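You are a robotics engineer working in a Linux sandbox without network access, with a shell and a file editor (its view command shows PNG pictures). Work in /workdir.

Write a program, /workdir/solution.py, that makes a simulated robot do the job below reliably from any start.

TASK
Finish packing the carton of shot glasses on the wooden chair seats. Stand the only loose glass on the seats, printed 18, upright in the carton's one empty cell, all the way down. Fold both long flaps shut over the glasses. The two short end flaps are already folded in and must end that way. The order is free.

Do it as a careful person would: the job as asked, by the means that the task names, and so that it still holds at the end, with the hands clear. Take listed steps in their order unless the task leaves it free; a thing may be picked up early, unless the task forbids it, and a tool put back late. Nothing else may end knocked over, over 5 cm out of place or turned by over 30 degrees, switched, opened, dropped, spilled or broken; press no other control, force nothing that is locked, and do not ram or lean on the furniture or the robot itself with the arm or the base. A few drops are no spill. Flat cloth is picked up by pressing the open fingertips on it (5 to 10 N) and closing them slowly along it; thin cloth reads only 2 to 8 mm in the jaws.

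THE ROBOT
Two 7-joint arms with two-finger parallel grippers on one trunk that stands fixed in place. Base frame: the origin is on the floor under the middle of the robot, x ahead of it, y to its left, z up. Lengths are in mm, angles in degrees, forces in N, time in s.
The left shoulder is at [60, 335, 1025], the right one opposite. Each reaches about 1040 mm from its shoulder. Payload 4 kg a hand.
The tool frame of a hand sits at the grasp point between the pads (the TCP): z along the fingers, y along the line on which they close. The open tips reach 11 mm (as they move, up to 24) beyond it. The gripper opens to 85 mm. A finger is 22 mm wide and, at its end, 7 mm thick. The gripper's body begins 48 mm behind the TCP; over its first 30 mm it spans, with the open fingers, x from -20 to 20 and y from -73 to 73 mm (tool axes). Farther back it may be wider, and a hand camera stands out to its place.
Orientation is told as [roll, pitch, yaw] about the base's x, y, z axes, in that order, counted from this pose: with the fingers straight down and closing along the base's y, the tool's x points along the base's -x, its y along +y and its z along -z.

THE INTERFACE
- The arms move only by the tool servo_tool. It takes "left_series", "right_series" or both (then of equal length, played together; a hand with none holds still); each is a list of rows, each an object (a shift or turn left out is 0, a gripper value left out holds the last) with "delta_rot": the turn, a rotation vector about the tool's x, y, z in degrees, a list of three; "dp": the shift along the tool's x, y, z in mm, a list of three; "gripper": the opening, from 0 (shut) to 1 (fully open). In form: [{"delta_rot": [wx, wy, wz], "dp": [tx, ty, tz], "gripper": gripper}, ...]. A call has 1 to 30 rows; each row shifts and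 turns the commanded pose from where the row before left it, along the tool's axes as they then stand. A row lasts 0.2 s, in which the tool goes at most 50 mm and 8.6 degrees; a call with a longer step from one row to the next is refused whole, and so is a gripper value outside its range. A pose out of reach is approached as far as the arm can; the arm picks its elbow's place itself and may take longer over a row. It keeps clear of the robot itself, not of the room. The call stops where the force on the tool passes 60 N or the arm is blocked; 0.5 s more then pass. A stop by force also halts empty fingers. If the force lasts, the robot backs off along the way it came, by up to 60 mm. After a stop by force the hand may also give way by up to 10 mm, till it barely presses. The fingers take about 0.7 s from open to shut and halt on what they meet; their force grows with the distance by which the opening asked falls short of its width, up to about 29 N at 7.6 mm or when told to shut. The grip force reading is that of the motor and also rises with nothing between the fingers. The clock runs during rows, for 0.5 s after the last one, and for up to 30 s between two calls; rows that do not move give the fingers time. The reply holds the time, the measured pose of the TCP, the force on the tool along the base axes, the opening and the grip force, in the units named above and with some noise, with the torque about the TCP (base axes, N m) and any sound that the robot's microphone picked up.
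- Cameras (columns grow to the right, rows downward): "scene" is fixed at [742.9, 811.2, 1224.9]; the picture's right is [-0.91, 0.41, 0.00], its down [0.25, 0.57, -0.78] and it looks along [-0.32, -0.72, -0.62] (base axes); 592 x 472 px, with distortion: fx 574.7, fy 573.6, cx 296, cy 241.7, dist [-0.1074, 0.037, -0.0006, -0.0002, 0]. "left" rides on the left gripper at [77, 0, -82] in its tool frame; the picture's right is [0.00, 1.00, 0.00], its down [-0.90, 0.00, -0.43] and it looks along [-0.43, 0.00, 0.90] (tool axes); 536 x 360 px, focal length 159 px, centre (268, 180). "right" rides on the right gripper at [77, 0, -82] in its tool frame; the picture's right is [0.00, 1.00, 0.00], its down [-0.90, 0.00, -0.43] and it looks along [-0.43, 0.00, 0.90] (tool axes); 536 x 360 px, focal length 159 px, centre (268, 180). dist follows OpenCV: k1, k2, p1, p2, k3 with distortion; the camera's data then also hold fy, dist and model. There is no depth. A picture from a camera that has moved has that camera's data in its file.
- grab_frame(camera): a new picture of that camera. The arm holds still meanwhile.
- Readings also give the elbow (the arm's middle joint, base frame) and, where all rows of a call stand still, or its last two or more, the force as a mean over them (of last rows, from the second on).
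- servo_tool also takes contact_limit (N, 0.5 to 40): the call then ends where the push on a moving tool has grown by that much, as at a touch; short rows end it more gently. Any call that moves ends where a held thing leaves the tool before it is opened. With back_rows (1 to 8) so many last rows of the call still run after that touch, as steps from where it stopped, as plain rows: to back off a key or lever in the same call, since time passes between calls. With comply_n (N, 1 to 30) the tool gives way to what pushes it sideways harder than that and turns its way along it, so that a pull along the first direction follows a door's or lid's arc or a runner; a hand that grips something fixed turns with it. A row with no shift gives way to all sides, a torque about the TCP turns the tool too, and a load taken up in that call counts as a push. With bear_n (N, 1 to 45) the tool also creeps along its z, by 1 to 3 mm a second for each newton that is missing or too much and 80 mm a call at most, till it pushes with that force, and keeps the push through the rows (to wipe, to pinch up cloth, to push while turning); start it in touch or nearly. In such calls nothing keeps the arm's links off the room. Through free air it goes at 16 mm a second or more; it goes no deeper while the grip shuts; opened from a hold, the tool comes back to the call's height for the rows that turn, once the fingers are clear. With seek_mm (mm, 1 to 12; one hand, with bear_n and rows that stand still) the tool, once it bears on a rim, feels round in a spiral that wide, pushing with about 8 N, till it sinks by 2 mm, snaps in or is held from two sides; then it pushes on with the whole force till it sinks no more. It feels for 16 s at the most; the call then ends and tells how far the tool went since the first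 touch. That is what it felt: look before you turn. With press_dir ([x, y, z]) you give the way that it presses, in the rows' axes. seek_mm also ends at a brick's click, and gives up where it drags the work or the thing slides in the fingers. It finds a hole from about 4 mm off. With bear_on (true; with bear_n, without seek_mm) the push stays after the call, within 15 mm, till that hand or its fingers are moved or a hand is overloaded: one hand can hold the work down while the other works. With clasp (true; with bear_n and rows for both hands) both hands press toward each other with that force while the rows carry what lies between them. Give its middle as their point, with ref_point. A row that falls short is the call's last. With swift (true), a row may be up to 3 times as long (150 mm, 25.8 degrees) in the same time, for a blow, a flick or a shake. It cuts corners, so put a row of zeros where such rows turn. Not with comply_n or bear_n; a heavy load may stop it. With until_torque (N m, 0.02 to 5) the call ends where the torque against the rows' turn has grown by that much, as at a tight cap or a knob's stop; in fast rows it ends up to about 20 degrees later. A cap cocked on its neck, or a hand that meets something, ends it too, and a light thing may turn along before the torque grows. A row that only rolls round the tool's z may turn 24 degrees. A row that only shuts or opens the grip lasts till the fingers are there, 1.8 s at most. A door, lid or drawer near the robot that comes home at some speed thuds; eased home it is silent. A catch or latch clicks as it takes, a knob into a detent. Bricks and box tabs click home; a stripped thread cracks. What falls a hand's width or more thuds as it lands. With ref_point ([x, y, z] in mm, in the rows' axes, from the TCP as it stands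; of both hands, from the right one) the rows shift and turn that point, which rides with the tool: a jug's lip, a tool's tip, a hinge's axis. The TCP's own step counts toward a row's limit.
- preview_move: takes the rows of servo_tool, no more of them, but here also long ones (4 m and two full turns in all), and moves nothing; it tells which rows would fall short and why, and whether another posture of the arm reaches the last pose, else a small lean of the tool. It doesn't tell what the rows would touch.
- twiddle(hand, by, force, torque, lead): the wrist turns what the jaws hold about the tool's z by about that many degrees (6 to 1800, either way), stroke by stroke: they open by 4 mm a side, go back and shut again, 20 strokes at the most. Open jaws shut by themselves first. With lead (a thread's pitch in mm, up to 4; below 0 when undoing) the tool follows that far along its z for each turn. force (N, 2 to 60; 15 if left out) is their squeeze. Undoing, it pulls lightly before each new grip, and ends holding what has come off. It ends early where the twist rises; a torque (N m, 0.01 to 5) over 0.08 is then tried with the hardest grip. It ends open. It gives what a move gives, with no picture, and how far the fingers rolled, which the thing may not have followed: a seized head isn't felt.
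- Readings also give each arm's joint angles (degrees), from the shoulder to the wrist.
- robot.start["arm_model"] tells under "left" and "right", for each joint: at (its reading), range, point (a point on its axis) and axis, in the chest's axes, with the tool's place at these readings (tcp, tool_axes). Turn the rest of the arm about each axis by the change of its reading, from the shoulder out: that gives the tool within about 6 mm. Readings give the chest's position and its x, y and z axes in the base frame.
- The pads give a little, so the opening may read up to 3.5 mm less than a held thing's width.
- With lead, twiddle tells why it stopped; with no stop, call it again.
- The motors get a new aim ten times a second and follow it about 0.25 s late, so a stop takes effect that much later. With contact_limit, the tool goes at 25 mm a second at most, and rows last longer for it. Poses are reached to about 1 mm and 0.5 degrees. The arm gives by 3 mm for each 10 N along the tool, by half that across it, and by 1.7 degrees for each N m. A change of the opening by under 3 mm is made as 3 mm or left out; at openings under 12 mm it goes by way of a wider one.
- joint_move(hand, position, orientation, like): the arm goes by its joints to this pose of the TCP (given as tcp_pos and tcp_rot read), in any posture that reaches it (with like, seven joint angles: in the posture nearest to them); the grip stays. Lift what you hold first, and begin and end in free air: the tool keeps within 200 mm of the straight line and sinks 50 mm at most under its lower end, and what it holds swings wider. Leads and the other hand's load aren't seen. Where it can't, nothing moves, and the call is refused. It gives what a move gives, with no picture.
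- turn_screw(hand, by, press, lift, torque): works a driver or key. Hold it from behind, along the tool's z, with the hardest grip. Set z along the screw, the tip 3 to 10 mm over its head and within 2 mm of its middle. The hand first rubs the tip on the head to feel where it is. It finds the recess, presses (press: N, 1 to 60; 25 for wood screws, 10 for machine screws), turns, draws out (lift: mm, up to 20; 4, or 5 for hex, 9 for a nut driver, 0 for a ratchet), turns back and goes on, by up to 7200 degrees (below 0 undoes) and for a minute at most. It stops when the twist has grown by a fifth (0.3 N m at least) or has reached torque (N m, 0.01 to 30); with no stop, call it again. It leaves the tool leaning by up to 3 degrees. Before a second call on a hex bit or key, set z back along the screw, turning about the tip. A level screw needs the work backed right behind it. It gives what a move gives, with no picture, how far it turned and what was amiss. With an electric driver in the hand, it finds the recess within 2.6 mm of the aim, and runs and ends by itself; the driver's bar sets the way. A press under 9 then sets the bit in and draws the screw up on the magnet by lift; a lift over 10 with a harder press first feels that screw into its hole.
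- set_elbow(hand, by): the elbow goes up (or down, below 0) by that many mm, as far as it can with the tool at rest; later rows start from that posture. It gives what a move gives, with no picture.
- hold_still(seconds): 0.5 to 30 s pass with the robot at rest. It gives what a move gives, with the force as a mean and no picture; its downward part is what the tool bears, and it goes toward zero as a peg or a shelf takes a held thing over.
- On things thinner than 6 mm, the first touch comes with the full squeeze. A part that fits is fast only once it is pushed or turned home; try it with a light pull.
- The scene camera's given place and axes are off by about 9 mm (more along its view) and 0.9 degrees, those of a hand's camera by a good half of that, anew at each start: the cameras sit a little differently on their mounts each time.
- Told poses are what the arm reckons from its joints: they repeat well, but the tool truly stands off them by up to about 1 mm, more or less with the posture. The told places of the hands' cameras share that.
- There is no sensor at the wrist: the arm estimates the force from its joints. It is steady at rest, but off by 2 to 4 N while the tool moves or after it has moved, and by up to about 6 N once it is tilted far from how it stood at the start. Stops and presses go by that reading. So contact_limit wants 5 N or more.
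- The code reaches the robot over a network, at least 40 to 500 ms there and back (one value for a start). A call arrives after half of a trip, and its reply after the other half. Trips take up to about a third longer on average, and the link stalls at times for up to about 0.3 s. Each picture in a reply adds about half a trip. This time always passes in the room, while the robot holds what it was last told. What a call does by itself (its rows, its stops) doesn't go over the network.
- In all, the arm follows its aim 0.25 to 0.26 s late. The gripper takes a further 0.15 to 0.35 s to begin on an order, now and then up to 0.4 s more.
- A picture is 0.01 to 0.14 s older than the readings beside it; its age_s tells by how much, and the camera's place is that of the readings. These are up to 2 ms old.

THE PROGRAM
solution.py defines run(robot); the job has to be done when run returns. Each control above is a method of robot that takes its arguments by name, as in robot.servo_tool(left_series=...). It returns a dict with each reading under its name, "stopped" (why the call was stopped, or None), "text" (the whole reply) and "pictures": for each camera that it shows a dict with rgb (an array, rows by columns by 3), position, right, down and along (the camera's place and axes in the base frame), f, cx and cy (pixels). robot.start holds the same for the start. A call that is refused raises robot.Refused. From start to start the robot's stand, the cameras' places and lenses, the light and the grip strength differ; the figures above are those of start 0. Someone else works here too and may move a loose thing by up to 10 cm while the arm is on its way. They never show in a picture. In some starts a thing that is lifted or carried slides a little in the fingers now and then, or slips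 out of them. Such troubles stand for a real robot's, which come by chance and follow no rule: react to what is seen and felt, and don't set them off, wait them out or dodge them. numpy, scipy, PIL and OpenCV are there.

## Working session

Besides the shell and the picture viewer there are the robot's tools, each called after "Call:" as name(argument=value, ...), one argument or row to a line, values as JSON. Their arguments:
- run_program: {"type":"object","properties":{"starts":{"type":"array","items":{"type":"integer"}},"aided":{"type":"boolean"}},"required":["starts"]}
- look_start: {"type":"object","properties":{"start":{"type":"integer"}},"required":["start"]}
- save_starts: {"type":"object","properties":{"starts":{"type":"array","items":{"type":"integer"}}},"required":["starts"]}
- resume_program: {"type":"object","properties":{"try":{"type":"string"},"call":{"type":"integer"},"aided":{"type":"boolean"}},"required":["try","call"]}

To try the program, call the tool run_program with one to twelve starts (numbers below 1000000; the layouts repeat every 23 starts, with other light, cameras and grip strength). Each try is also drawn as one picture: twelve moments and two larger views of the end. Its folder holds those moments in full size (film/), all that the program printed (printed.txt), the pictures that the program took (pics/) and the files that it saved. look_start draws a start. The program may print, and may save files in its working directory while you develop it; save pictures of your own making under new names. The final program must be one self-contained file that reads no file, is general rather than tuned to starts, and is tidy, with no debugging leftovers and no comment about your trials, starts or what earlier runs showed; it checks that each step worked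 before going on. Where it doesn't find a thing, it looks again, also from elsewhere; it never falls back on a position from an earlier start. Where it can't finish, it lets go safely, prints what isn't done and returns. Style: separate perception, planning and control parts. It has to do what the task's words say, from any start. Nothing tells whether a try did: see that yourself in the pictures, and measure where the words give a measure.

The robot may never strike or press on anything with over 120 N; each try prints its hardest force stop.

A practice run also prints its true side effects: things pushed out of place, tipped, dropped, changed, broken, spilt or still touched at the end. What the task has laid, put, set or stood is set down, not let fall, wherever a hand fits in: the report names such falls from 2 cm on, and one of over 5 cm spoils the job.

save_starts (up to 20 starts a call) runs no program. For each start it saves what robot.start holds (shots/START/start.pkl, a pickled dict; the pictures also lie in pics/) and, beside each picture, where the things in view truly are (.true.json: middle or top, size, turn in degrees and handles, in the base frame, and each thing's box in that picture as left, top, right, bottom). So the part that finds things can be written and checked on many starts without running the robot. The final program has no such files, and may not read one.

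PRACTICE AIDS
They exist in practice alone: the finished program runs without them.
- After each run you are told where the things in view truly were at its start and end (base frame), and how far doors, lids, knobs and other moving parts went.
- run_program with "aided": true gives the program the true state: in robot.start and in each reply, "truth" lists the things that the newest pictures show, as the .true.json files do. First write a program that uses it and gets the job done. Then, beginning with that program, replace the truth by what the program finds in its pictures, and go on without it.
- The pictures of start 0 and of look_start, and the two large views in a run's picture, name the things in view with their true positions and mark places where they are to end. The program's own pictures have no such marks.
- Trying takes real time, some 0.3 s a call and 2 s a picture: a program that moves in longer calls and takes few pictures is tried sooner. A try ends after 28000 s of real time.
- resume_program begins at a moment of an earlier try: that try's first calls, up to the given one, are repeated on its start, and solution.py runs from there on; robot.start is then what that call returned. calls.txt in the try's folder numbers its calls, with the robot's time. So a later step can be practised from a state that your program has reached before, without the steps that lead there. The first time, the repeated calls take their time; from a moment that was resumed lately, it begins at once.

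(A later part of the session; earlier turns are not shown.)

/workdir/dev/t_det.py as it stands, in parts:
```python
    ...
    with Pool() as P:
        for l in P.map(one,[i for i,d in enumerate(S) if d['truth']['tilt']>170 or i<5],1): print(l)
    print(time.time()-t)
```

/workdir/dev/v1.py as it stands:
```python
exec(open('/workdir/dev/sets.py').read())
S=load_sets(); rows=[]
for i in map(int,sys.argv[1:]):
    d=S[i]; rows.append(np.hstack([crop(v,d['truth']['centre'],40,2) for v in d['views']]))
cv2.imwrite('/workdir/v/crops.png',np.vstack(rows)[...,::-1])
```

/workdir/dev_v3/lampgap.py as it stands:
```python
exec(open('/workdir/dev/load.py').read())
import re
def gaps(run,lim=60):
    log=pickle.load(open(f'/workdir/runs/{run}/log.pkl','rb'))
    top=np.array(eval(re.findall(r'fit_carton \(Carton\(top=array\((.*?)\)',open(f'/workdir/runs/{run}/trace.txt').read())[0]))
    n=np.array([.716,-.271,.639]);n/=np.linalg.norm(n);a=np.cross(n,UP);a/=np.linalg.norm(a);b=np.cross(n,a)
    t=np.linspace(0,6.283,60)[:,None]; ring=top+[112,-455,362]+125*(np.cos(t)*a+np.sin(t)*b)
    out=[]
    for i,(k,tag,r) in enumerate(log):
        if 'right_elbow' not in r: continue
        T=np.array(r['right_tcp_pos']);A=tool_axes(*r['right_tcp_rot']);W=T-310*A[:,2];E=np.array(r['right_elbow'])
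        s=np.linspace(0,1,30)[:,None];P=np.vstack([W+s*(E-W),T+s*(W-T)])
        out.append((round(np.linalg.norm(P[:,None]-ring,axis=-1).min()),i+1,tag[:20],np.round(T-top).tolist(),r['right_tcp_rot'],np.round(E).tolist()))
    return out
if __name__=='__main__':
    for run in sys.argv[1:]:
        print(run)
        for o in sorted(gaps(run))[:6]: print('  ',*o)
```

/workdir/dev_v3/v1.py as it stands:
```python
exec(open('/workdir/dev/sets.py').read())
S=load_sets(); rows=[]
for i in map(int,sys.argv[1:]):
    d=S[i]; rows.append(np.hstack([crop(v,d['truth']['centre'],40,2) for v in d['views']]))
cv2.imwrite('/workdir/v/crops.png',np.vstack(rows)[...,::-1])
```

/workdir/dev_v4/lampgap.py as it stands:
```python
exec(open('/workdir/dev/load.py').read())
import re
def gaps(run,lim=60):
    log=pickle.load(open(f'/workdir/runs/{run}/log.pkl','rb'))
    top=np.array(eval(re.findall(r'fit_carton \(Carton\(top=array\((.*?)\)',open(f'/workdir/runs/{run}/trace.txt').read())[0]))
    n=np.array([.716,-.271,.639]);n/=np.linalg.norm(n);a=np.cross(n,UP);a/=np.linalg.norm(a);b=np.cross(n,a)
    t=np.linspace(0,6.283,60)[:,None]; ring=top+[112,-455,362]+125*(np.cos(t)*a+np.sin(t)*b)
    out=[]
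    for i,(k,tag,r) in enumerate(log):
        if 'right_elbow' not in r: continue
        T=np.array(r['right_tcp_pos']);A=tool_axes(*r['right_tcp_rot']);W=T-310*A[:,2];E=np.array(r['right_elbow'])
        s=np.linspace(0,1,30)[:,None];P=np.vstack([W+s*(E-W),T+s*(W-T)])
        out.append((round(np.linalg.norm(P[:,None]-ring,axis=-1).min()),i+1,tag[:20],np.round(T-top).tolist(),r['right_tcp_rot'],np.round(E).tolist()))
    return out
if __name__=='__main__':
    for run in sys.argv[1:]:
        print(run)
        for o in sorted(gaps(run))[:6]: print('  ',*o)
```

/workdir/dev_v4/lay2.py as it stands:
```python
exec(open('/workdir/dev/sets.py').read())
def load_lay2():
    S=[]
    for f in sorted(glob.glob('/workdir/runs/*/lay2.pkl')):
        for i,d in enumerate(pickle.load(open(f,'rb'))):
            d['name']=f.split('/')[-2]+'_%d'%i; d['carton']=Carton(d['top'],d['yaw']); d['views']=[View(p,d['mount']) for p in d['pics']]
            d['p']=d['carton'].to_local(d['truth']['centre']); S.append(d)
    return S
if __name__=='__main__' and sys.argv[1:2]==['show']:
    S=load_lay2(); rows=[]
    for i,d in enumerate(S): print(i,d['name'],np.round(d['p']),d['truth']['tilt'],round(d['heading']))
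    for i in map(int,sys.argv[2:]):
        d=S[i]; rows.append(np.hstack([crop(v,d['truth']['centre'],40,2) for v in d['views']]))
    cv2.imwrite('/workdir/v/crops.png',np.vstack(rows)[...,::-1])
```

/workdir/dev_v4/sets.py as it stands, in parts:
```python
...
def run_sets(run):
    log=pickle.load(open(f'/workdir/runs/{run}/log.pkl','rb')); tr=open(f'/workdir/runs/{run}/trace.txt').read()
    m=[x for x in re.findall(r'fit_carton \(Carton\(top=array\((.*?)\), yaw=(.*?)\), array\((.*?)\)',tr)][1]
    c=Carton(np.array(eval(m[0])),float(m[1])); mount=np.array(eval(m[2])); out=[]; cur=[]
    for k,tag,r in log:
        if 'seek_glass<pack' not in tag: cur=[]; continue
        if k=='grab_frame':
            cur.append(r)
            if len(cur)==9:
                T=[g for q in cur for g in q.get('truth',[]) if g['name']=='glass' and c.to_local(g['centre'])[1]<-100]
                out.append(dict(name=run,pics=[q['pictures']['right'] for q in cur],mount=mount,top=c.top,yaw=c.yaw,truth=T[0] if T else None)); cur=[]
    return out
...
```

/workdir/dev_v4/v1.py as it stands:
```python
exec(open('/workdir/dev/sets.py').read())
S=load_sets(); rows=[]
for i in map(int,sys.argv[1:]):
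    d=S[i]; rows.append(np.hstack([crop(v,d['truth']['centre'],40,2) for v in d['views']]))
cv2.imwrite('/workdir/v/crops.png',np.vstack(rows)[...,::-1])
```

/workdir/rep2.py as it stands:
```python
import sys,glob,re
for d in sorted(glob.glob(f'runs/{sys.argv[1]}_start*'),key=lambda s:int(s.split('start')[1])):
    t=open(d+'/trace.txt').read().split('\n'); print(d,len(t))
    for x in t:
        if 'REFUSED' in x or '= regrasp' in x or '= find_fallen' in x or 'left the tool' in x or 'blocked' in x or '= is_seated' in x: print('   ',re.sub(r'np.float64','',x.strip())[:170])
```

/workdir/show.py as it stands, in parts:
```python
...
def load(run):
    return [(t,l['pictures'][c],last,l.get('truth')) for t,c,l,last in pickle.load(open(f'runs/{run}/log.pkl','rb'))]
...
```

Call:
run_program(
  starts=[17,20,21,3,6],
  aided=true,
)

```text
start 17: the program ran to its end; ended at 564 s after 276 calls; force stops 0; side effects: none; picture: runs/034_start17/film.png
truly, at the start (base frame, mm): glass middle [490.0, -200.0, 413.0], turned 180.0 degrees; carton B second row middle cell top [513.0, 120.0, 385.0], turned 180.0 degrees; carton b wide flap middle [540.0, 18.0, 499.0], turned to 112.0 degrees (shut 0.0, open 170.0); carton b narrow flap middle [540.0, 216.0, 483.0], turned to 112.0 degrees (shut 0.0, open 170.0); ring light head middle [652.0, -335.0, 813.0], turned to 0.0 degrees (shut -55.0, open 8.0); glass middle [645.0, 650.0, 781.0], turned -85.0 degrees; right wooden chair middle [660.0, -239.0, 495.0], turned 178.0 degrees; carton b near dust flap middle [449.0, 120.0, 450.0], turned to -0.0 degrees (shut 0.0, open 125.0); glass middle [513.0, 65.0, 416.0], turned -173.0 degrees; ring light middle [678.0, -309.0, 556.0], turned 180.0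 degrees; glass middle [568.0, 65.0, 416.0], turned -115.0 degrees; glass middle [513.0, 175.0, 416.0], turned 37.0 degrees; glass middle [458.0, 65.0, 416.0], turned -18.0 degrees; glass middle [715.0, 650.0, 781.0], turned -73.0 degrees; carton b far dust flap middle [631.0, 120.0, 450.0], turned to -0.0 degrees (shut 0.0, open 125.0); glass middle [458.0, 175.0, 416.0], turned 120.0 degrees
truly, at the end (base frame, mm): glass middle [511.0, 121.0, 416.0], turned 137.0 degrees; carton B second row middle cell top [513.0, 120.0, 385.0], turned 180.0 degrees; carton b wide flap middle [540.0, 86.0, 452.0], turned to -0.0 degrees (shut 0.0, open 170.0); carton b narrow flap middle [540.0, 170.0, 452.0], turned to -0.0 degrees (shut 0.0, open 170.0); ring light head middle [652.0, -335.0, 813.0], turned to 0.2 degrees (shut -55.0, open 8.0); glass middle [645.0, 650.0, 781.0], turned -85.0 degrees; carton b near dust flap middle [449.0, 120.0, 450.0], turned to -0.0 degrees (shut 0.0, open 125.0); glass middle [458.0, 175.0, 416.0], turned 120.0 degrees; glass middle [715.0, 650.0, 781.0], turned -73.0 degrees; glass middle [458.0, 65.0, 416.0], turned -18.0 degrees; glass middle [513.0, 175.0, 416.0], turned 37.0 degrees; glass middle [513.0, 65.0, 416.0], turned -173.0 degrees; glass middle [568.0, 175.0, 416.0], turned -109.0 degrees; glass middle [568.0, 65.0, 416.0], turned -115.0 degrees; right wooden chair middle [660.0, -239.0, 495.0], turned 178.0 degrees; glass middle [458.0, 120.0, 416.0], turned -144.0 degrees
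truly, parts that move: carton b wide flap turns from 0 (shut) to 170 (open) degrees: 112 at the start, -0 to 112 on the way, -0 at the end; carton b narrow flap turns from 0 (shut) to 170 (open) degrees: 112 at the start, -0 to 112 on the way, -0 at the end; ring light head turns from -55 (shut) to 8 (open) degrees: 0 at the start, 0 to 0.2 on the way, 0.2 at the end; carton b near dust flap turns from 0 (shut) to 125 (open) degrees: -0 at the start, -0 to -0 on the way, -0 at the end; carton b far dust flap turns from 0 (shut) to 125 (open) degrees: -0 at the start, -0 to -0 on the way, -0 at the end; ring light power button slides from 0 (shut) to 2 (open) mm: -0 at the start, -0 to -0 on the way, -0 at the end
laid wall Glass(x=-57.80152526258926, y=-110, tilt=88.0, heading=np.float64(0.0))
Done: the glass stands in its cell and both long flaps are shut.

start 20: the program ran to its end; ended at 917 s after 388 calls; force stops 0; side effects: none; picture: runs/034_start20/film.png
truly, at the start (base frame, mm): glass middle [490.0, -200.0, 413.0], turned 180.0 degrees; carton B second row middle cell top [513.0, 120.0, 385.0], turned 180.0 degrees; carton b wide flap middle [540.0, 18.0, 499.0], turned to 112.0 degrees (shut 0.0, open 170.0); carton b narrow flap middle [540.0, 216.0, 483.0], turned to 112.0 degrees (shut 0.0, open 170.0); ring light head middle [652.0, -335.0, 813.0], turned to 0.0 degrees (shut -55.0, open 8.0); carton b near dust flap middle [449.0, 120.0, 450.0], turned to -0.0 degrees (shut 0.0, open 125.0); right wooden chair middle [660.0, -239.0, 495.0], turned 178.0 degrees; glass middle [458.0, 175.0, 416.0], turned 120.0 degrees; ring light middle [678.0, -309.0, 556.0], turned 180.0 degrees; glass middle [513.0, 175.0,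 416.0], turned 37.0 degrees; glass middle [513.0, 65.0, 416.0], turned -173.0 degrees; glass middle [568.0, 65.0, 416.0], turned -115.0 degrees; glass middle [458.0, 65.0, 416.0], turned -18.0 degrees; glass middle [568.0, 175.0, 416.0], turned -109.0 degrees; glass middle [623.0, 65.0, 416.0], turned -33.0 degrees; carton b far dust flap middle [631.0, 120.0, 450.0], turned to -0.0 degrees (shut 0.0, open 125.0)
truly, at the end (base frame, mm): glass middle [513.0, 122.0, 416.0], turned 180.0 degrees; carton B second row middle cell top [513.0, 120.0, 385.0], turned 180.0 degrees; carton b wide flap middle [540.0, 86.0, 452.0], turned to -0.0 degrees (shut 0.0, open 170.0); carton b narrow flap middle [540.0, 170.0, 452.0], turned to -0.0 degrees (shut 0.0, open 170.0); ring light head middle [652.0, -335.0, 813.0], turned to 0.4 degrees (shut -55.0, open 8.0); carton b near dust flap middle [449.0, 120.0, 450.0], turned to -0.0 degrees (shut 0.0, open 125.0); glass middle [715.0, 650.0, 781.0], turned -73.0 degrees; glass middle [458.0, 65.0, 416.0], turned -18.0 degrees; glass middle [458.0, 175.0, 416.0], turned 120.0 degrees; glass middle [513.0, 65.0, 416.0], turned -173.0 degrees; glass middle [513.0, 175.0, 416.0], turned 37.0 degrees; glass middle [568.0, 65.0, 416.0], turned -115.0 degrees; glass middle [568.0, 175.0, 416.0], turned -109.0 degrees; right wooden chair middle [660.0, -239.0, 495.0], turned 178.0 degrees; glass middle [458.0, 120.0, 416.0], turned -144.0 degrees; smallest bag pack middle [733.0, 325.0, 438.0]
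truly, parts that move: carton b wide flap turns from 0 (shut) to 170 (open) degrees: 112 at the start, -0 to 112 on the way, -0 at the end; carton b narrow flap turns from 0 (shut) to 170 (open) degrees: 112 at the start, -0 to 112 on the way, -0 at the end; ring light head turns from -55 (shut) to 8 (open) degrees: 0 at the start, 0 to 0.4 on the way, 0.4 at the end; carton b near dust flap turns from 0 (shut) to 125 (open) degrees: -0 at the start, -0 to -0 on the way, -0 at the end; carton b far dust flap turns from 0 (shut) to 125 (open) degrees: -0 at the start, -0 to -0 on the way, -0 at the end; ring light power button slides from 0 (shut) to 2 (open) mm: -0 at the start, -0 to -0 on the way, -0 at the end
laid upside Glass(x=-61.03706583459761, y=-220.70280488105942, tilt=180.0, heading=0.0)
Done: the glass stands in its cell and both long flaps are shut.

start 21: the program ran to its end; ended at 373 s after 180 calls; force stops 0; side effects: none; picture: runs/034_start21/film.png
truly, at the start (base frame, mm): glass middle [490.0, -200.0, 413.0], turned -180.0 degrees; carton B second row middle cell top [512.0, 120.0, 385.0], turned 180.0 degrees; carton b wide flap middle [540.0, 18.0, 499.0], turned to 112.0 degrees (shut 0.0, open 170.0); carton b narrow flap middle [540.0, 216.0, 483.0], turned to 112.0 degrees (shut 0.0, open 170.0); ring light head middle [652.0, -335.0, 813.0], turned to 0.0 degrees (shut -55.0, open 8.0); smallest bag pack middle [733.0, 325.0, 438.0]; right wooden chair middle [660.0, -239.0, 495.0], turned 178.0 degrees; short bag pack middle [720.0, 320.0, 422.0], turned -94.0 degrees; ring light middle [678.0, -308.0, 556.0], turned 180.0 degrees; medium bag pack middle [710.0, 317.0, 406.0], turned -88.0 degrees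; long bag pack middle [706.0, 315.0, 390.0], turned -92.0 degrees; ring light power button middle [634.0, -322.0, 406.0], slid to -0.0 (shut 0.0, open 2.0); left wooden chair middle [678.0, 184.0, 495.0], turned 178.0 degrees; glass middle [568.0, 65.0, 416.0], turned -115.0 degrees; glass middle [513.0, 65.0, 416.0], turned -173.0 degrees; glass middle [623.0, 65.0, 416.0], turned -33.0 degrees
truly, at the end (base frame, mm): glass middle [474.0, 11.0, 406.0], turned -91.0 degrees; carton B second row middle cell top [512.0, 120.0, 385.0], turned 180.0 degrees; carton b wide flap middle [540.0, 18.0, 499.0], turned to 112.0 degrees (shut 0.0, open 170.0); carton b narrow flap middle [540.0, 216.0, 483.0], turned to 112.0 degrees (shut 0.0, open 170.0); ring light head middle [652.0, -335.0, 813.0], turned to 0.1 degrees (shut -55.0, open 8.0); carton b near dust flap middle [449.0, 120.0, 450.0], turned to -0.0 degrees (shut 0.0, open 125.0); glass middle [457.0, 65.0, 416.0], turned -18.0 degrees; glass middle [458.0, 175.0, 416.0], turned 120.0 degrees; glass middle [512.0, 65.0, 416.0], turned -173.0 degrees; glass middle [513.0, 175.0, 416.0], turned 37.0 degrees; glass middle [567.0, 65.0, 416.0], turned -115.0 degrees; glass middle [568.0, 175.0, 416.0], turned -109.0 degrees; right wooden chair middle [660.0, -239.0, 495.0], turned 178.0 degrees; smallest bag pack middle [733.0, 325.0, 438.0]; glass middle [457.0, 120.0, 416.0], turned -144.0 degrees; ring light middle [678.0, -308.0, 556.0], turned 180.0 degrees
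truly, parts that move: carton b wide flap turns from 0 (shut) to 170 (open) degrees: 112 at the start, 112 to 112 on the way, 112 at the end; carton b narrow flap turns from 0 (shut) to 170 (open) degrees: 112 at the start, 112 to 112 on the way, 112 at the end; ring light head turns from -55 (shut) to 8 (open) degrees: 0 at the start, 0 to 0.1 on the way, 0.1 at the end; ring light power button slides from 0 (shut) to 2 (open) mm: -0 at the start, -0 to -0 on the way, -0 at the end; carton b near dust flap turns from 0 (shut) to 125 (open) degrees: -0 at the start, -0 to -0 on the way, -0 at the end; carton b far dust flap turns from 0 (shut) to 125 (open) degrees: -0 at the start, -0 to -0 on the way, -0 at the end
laid wall Glass(x=-67.25598862731577, y=-110, tilt=88.0, heading=np.float64(0.0))
Stopped: the glass was not found on the seats.
Not done: the glass is not in its cell; the long flaps are not both shut.

start 3: the program ran to its end; ended at 772 s after 391 calls; force stops 0; side effects: none; picture: runs/034_start3/film.png
truly, at the start (base frame, mm): glass middle [490.0, -250.0, 413.0], turned 180.0 degrees; carton B second row middle cell top [513.0, 70.0, 385.0], turned 180.0 degrees; carton b wide flap middle [540.0, -32.0, 499.0], turned to 112.0 degrees (shut 0.0, open 170.0); carton b narrow flap middle [540.0, 166.0, 483.0], turned to 112.0 degrees (shut 0.0, open 170.0); ring light head middle [652.0, -385.0, 813.0], turned to 0.0 degrees (shut -55.0, open 8.0); carton b near dust flap middle [449.0, 70.0, 450.0], turned to -0.0 degrees (shut 0.0, open 125.0); glass middle [513.0, 125.0, 416.0], turned 37.0 degrees; glass middle [458.0, 125.0, 416.0], turned 120.0 degrees; glass middle [568.0, 125.0, 416.0], turned -109.0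 degrees; carton b far dust flap middle [631.0, 70.0, 450.0], turned to -0.0 degrees (shut 0.0, open 125.0); divider middle [540.0, 70.0, 413.0], turned 180.0 degrees; glass middle [458.0, 70.0, 416.0], turned -144.0 degrees; glass middle [623.0, 125.0, 416.0], turned 33.0 degrees; glass middle [568.0, 70.0, 416.0], turned -118.0 degrees; carton middle [540.0, 70.0, 416.0], turned 180.0 degrees; glass middle [623.0, 70.0, 416.0], turned 96.0 degrees
truly, at the end (base frame, mm): glass middle [511.0, 70.0, 416.0], turned 135.0 degrees; carton B second row middle cell top [513.0, 70.0, 385.0], turned 180.0 degrees; carton b wide flap middle [540.0, 36.0, 452.0], turned to -0.0 degrees (shut 0.0, open 170.0); carton b narrow flap middle [540.0, 120.0, 452.0], turned to -0.0 degrees (shut 0.0, open 170.0); ring light head middle [652.0, -385.0, 813.0], turned to 0.3 degrees (shut -55.0, open 8.0); carton b near dust flap middle [449.0, 70.0, 450.0], turned to -0.0 degrees (shut 0.0, open 125.0); glass middle [458.0, 15.0, 416.0], turned -18.0 degrees; glass middle [458.0, 125.0, 416.0], turned 120.0 degrees; glass middle [513.0, 15.0, 416.0], turned -173.0 degrees; glass middle [513.0, 125.0, 416.0], turned 37.0 degrees; glass middle [568.0, 125.0, 416.0], turned -109.0 degrees; glass middle [568.0, 15.0, 416.0], turned -115.0 degrees; right wooden chair middle [660.0, -289.0, 495.0], turned 178.0 degrees; smallest bag pack middle [733.0, 275.0, 438.0]; glass middle [458.0, 70.0, 416.0], turned -144.0 degrees; short bag pack middle [720.0, 270.0, 422.0], turned -94.0 degrees
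truly, parts that move: carton b wide flap turns from 0 (shut) to 170 (open) degrees: 112 at the start, -0 to 112 on the way, -0 at the end; carton b narrow flap turns from 0 (shut) to 170 (open) degrees: 112 at the start, -0 to 112 on the way, -0 at the end; ring light head turns from -55 (shut) to 8 (open) degrees: 0 at the start, 0 to 0.3 on the way, 0.3 at the end; carton b near dust flap turns from 0 (shut) to 125 (open) degrees: -0 at the start, -0 to -0 on the way, -0 at the end; carton b far dust flap turns from 0 (shut) to 125 (open) degrees: -0 at the start, -0 to -0 on the way, -0 at the end; ring light power button slides from 0 (shut) to 2 (open) mm: -0 at the start, -0 to -0 on the way, -0 at the end
laid upside Glass(x=-45.156653514622064, y=-240.54599392733758, tilt=180.0, heading=0.0)
Done: the glass stands in its cell and both long flaps are shut.

start 6: the program ran to its end; ended at 618 s after 278 calls; force stops 0; side effects: none; picture: runs/034_start6/film.png
truly, at the start (base frame, mm): glass middle [490.0, -250.0, 413.0], turned 180.0 degrees; carton B second row middle cell top [513.0, 70.0, 385.0], turned 180.0 degrees; carton b wide flap middle [540.0, -32.0, 499.0], turned to 112.0 degrees (shut 0.0, open 170.0); carton b narrow flap middle [540.0, 166.0, 483.0], turned to 112.0 degrees (shut 0.0, open 170.0); glass middle [513.0, 15.0, 416.0], turned -173.0 degrees; glass middle [568.0, 15.0, 416.0], turned -115.0 degrees; glass middle [458.0, 15.0, 416.0], turned -18.0 degrees; carton b near dust flap middle [449.0, 70.0, 450.0], turned to -0.0 degrees (shut 0.0, open 125.0); glass middle [623.0, 15.0, 416.0], turned -33.0 degrees; carton b far dust flap middle [631.0, 70.0, 450.0], turned to -0.0 degrees (shut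 0.0, open 125.0); right wooden chair middle [660.0, -289.0, 495.0], turned 178.0 degrees; divider middle [540.0, 70.0, 413.0], turned 180.0 degrees; glass middle [568.0, 70.0, 416.0], turned -118.0 degrees; carton middle [540.0, 70.0, 416.0], turned 180.0 degrees; glass middle [458.0, 70.0, 416.0], turned -144.0 degrees; glass middle [623.0, 70.0, 416.0], turned 96.0 degrees
truly, at the end (base frame, mm): glass middle [512.0, 70.0, 416.0], turned 138.0 degrees; carton B second row middle cell top [513.0, 70.0, 385.0], turned 180.0 degrees; carton b wide flap middle [540.0, 36.0, 452.0], turned to -0.0 degrees (shut 0.0, open 170.0); carton b narrow flap middle [540.0, 120.0, 452.0], turned to -0.0 degrees (shut 0.0, open 170.0); ring light head middle [652.0, -385.0, 813.0], turned to 0.2 degrees (shut -55.0, open 8.0); glass middle [645.0, 600.0, 781.0], turned -85.0 degrees; carton b near dust flap middle [449.0, 70.0, 450.0], turned to -0.0 degrees (shut 0.0, open 125.0); glass middle [458.0, 15.0, 416.0], turned -18.0 degrees; glass middle [715.0, 600.0, 781.0], turned -73.0 degrees; glass middle [458.0, 125.0, 416.0], turned 120.0 degrees; glass middle [513.0, 15.0, 416.0], turned -173.0 degrees; glass middle [513.0, 125.0, 416.0], turned 37.0 degrees; glass middle [568.0, 15.0, 416.0], turned -115.0 degrees; glass middle [568.0, 125.0, 416.0], turned -109.0 degrees; right wooden chair middle [660.0, -289.0, 495.0], turned 178.0 degrees; glass middle [458.0, 70.0, 416.0], turned -144.0 degrees
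truly, parts that move: carton b wide flap turns from 0 (shut) to 170 (open) degrees: 112 at the start, -0 to 112 on the way, -0 at the end; carton b narrow flap turns from 0 (shut) to 170 (open) degrees: 112 at the start, -0 to 112 on the way, -0 at the end; carton b near dust flap turns from 0 (shut) to 125 (open) degrees: -0 at the start, -0 to -0 on the way, -0 at the end; carton b far dust flap turns from 0 (shut) to 125 (open) degrees: -0 at the start, -0 to -0 on the way, -0 at the end; ring light power button slides from 0 (shut) to 2 (open) mm: -0 at the start, -0 to -0 on the way, -0 at the end; ring light head turns from -55 (shut) to 8 (open) degrees: 0.2 at the start, 0.2 to 0.2 on the way, 0.2 at the end
laid wall Glass(x=-36.96593378649863, y=-110, tilt=88.0, heading=np.float64(0.0))
Done: the glass stands in its cell and both long flaps are shut.
```

```bash
cd /workdir; python3 rep2.py 034; python3 dev/lampgap.py 034_start17 034_start20 034_start3 034_start6 | cut -c1-150 | grep -A1 start; sed -i 's/if len(cur)==9:/if len(cur)==(9 if int(run[:3])<25 else 10):/' dev/sets.py; python3 dev/sets.py make | tail -n +11 | cut -c1-100; python3 - <<'E'
import pickle
for s in (20,3,17,6):
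    log=pickle.load(open(f'/workdir/runs/034_start{s}/log.pkl','rb'))
    T=[r['truth'] for k,t,r in log if k=='grab_frame' and 'measure_flaps' in t]
    print(s,[(g['centre'],g.get('tilt')) for g in T[0]+T[1] if g['name']=='glass' and abs(g['centre'][0]-512)<5 and abs(g['centre'][1]-(120 if s in(20,17) else 70))<6])
E
```

```text
runs/034_start3 462
    = regrasp True
    = regrasp True
    = regrasp True
    = find_fallen_glass Glass(x=(-46.71999999999997), y=(-243.4), tilt=180.0, heading=0.0)
    = regrasp True
    = find_fallen_glass Glass(x=(-46.03999999999997), y=(-286.6000000000001), tilt=88.0, heading=(4.0))
    = regrasp True
    = find_fallen_glass Glass(x=(-47.319999999999965), y=(-285.44), tilt=88.0, heading=(133.0))
    = regrasp True
    = is_seated True
runs/034_start6 335
    = regrasp True
    = regrasp True
    = find_fallen_glass Glass(x=(-37.359999999999985), y=(-110.92), tilt=88.0, heading=(-3.0))
    = regrasp True
    = find_fallen_glass Glass(x=(-45.92), y=(-284.0799999999999), tilt=88.0, heading=(180.0))
    = regrasp True
    = is_seated True
runs/034_start17 333
    = regrasp True
    = regrasp True
    = find_fallen_glass Glass(x=(-57.64000000000007), y=(-109.2), tilt=88.0, heading=(-3.0))
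    = regrasp True
    = find_fallen_glass Glass(x=(-44.96000000000005), y=(-285.32), tilt=88.0, heading=(180.0))
    = regrasp True
    = is_seated True
runs/034_start20 459
    = regrasp True
    = regrasp True
    = regrasp True
    = find_fallen_glass Glass(x=(-61.36000000000004), y=(-223.40000000000003), tilt=180.0, heading=0.0)
    = regrasp True
    = find_fallen_glass Glass(x=(-43.48000000000001), y=(-284.19999999999993), tilt=88.0, heading=(0.0))
    = regrasp True
    = find_fallen_glass Glass(x=(-47.32), y=(-283.28000000000003), tilt=88.0, heading=(135.0))
    = regrasp True
    = is_seated True
runs/034_start21 220
    = regrasp True
    = regrasp True
    = find_fallen_glass None
    = find_fallen_glass None
034_start17
   119 69 move<regrasp<w [-58.0, -140.0, 29.0] [-0.1, -41.9, 90.4] [473.0, -248.0, 1024.0]
--
034_start20
   125 17 move<<module> [-50.0, -321.0, 40.0] [0.2, 0.0, 0.2] [464.0, -247.0, 1110.0]
--
034_start3
   124 19 move<<module> [-49.0, -321.0, 24.0] [0.1, 0.1, -0.3] [472.0, -283.0, 1097.0]
--
034_start6
   108 71 move<regrasp<w [-37.0, -140.0, 28.0] [0.1, -41.8, 89.8] [480.0, -299.0, 1022.0]
10 032_start10 (array([ -49., -111.,  -45.]), 88, [51.0, 51.0, 62.0])
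11 032_start10 (array([ -46., -283.,  -45.]), 89, [51.0, 51.0, 62.0])
12 032_start7 (array([ -61., -110.,  -45.]), 88, [51.0, 51.0, 62.0])
13 032_start7 (array([ -47., -285.,  -45.]), 89, [51.0, 51.0, 62.0])
14 034_start17 (array([ -57., -109.,  -46.]), 88, [51.0, 51.0, 62.0])
15 034_start17 (array([ -46., -285.,  -46.]), 88, [51.0, 51.0, 62.0])
16 034_start20 (array([ -60., -224.,  -38.]), 180, [51.0, 51.0, 62.0])
17 034_start20 (array([ -43., -286.,  -45.]), 89, [51.0, 51.0, 62.0])
18 034_start20 (array([ -46., -285.,  -45.]), 89, [51.0, 51.0, 62.0])
19 034_start21 (array([ -66., -109.,  -45.]), 88, [51.0, 51.0, 62.0])
20 034_start21 (array([ -66., -109.,  -45.]), 88, [51.0, 51.0, 62.0])
21 034_start3 (array([ -47., -247.,  -38.]), 180, [51.0, 51.0, 62.0])
22 034_start3 (array([ -46., -288.,  -45.]), 89, [51.0, 51.0, 62.0])
23 034_start3 (array([ -46., -287.,  -45.]), 89, [51.0, 51.0, 62.0])
24 034_start6 (array([ -36., -109.,  -45.]), 88, [51.0, 51.0, 62.0])
25 034_start6 (array([ -46., -284.,  -45.]), 88, [51.0, 51.0, 62.0])
20 [([513.0, 122.0, 416.0], 0), ([513.0, 122.0, 416.0], 0)]
3 [([511.0, 70.0, 416.0], 0), ([511.0, 70.0, 416.0], 0)]
17 [([511.0, 121.0, 416.0], 0), ([511.0, 121.0, 416.0], 0)]
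6 [([511.0, 70.0, 416.0], 0), ([511.0, 70.0, 416.0], 0)]
```

```bash
cd /workdir; python3 - <<'E'
p=open('dev/t_det.py').read()
p=p.replace("[i for i,d in enumerate(S) if d['truth']['tilt']>170 or i<5]","[i for i,d in enumerate(S) if d['name'][:3] in('032','034') and d['p'][1]>-130]")
open('dev/t_det.py','w').write(p)
E
OMP_NUM_THREADS=1 python3 dev/t_det.py; python3 dev/v1.py 19 20 14 24
```

```text
28 032_start10    t 88 h   0 spots [3, 239, 151, 268]   OK  0.46 t 88 h  -5 e  0.6 | 0.31 t 88 h 140 e 12.4 | far 0.22
30 032_start7     t 88 h   0 spots [6, 244, 153, 274]   OK  0.37 t 88 h   1 e  1.8 | 0.27 t180 h   0 e 13.5 | far 0.23
32 034_start17    t 88 h   0 spots [3, 246, 155, 274]   OK  0.44 t 88 h  -3 e  0.9 | 0.38 t 88 h 173 e  5.9 | far 0.20
37 034_start21    t 88 h   0 spots [5, 246, 153, 276]   BAD 0.26 t180 h   0 e 12.3 | 0.25 t 88 h  92 e 17.9 | far 0.21
38 034_start21    t 88 h   0 spots [5, 244, 153, 274]   BAD 0.26 t 88 h 155 e 14.7 | 0.26 t 88 h  92 e 18.3 | far 0.21
42 034_start6     t 88 h   0 spots [242, 3, 164, 271]   OK  0.53 t 88 h  -3 e  2.5 | 0.29 t 88 h  85 e 15.3 | far 0.22
15.08837366104126
```

View /workdir/v/crops.png

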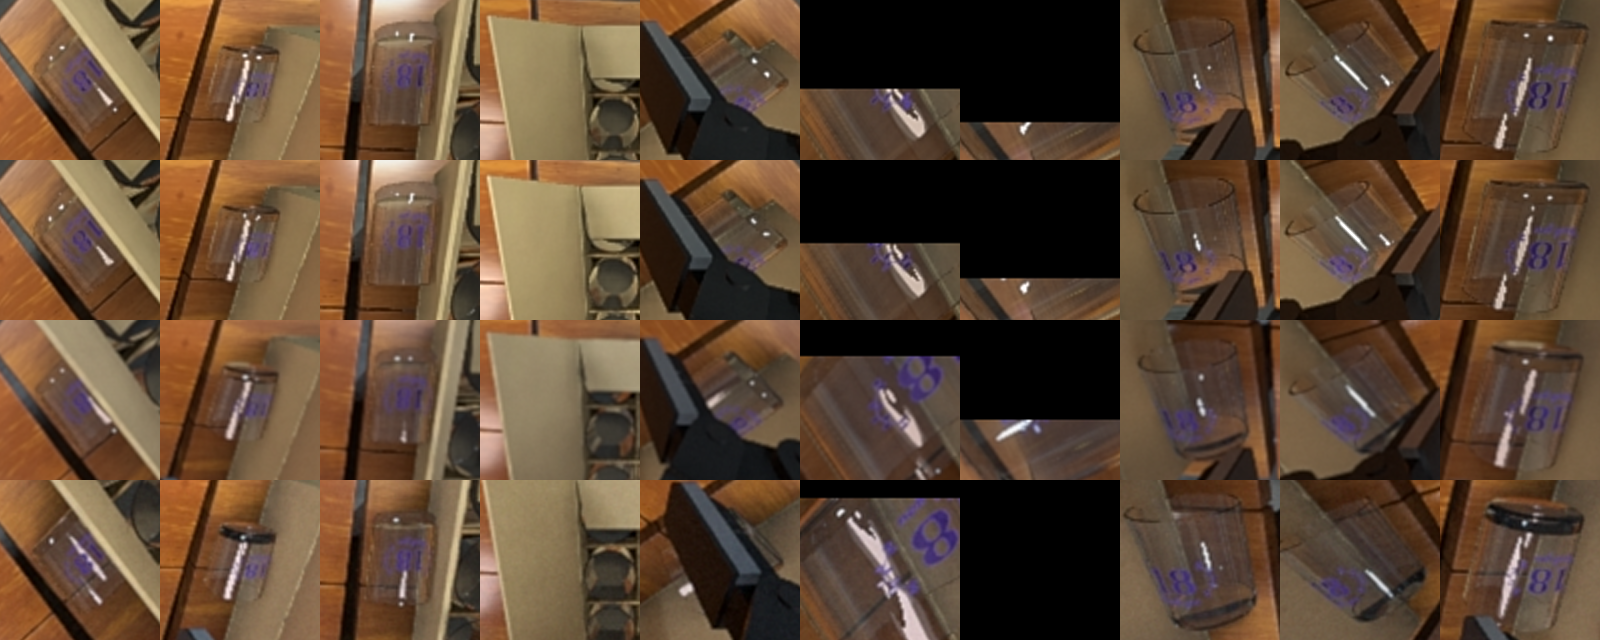

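```bash
cd /workdir && ls && cat build.sh && wc -l dev/p*.py
```

```text
__pycache__
build.sh
dev
dev_v1
dev_v2
dev_v3
dev_v4
mont.py
pics
rep.py
rep2.py
runs
shots
show.py
solution.py
start0
summ.py
v
#!/bin/bash
cd /workdir; cat dev/p0_head.py dev/p1_perc.py dev/p2_perc.py dev/p2b_perc.py dev/p3_plan.py dev/p3b_plan.py dev/p4_ctrl.py dev/p5_job.py > solution.py
[ -n "$1" -a "$1" != final ] && cat dev/$1 >> solution.py
[ "$1" = final ] || cat dev/p9_dev.py >> solution.py
python3 -m py_compile solution.py
  111 dev/p0_head.py
  220 dev/p1_perc.py
  113 dev/p2_perc.py
   89 dev/p2b_perc.py
  123 dev/p3_plan.py
  139 dev/p3b_plan.py
  131 dev/p4_ctrl.py
  375 dev/p5_job.py
   31 dev/p8_drop.py
   37 dev/p8_fall.py
   23 dev/p8_jm.py
   51 dev/p8_lay.py
   21 dev/p8_prev.py
   11 dev/p8_resume.py
   23 dev/p8_scen.py
   38 dev/p9_dev.py
 1536 total
```

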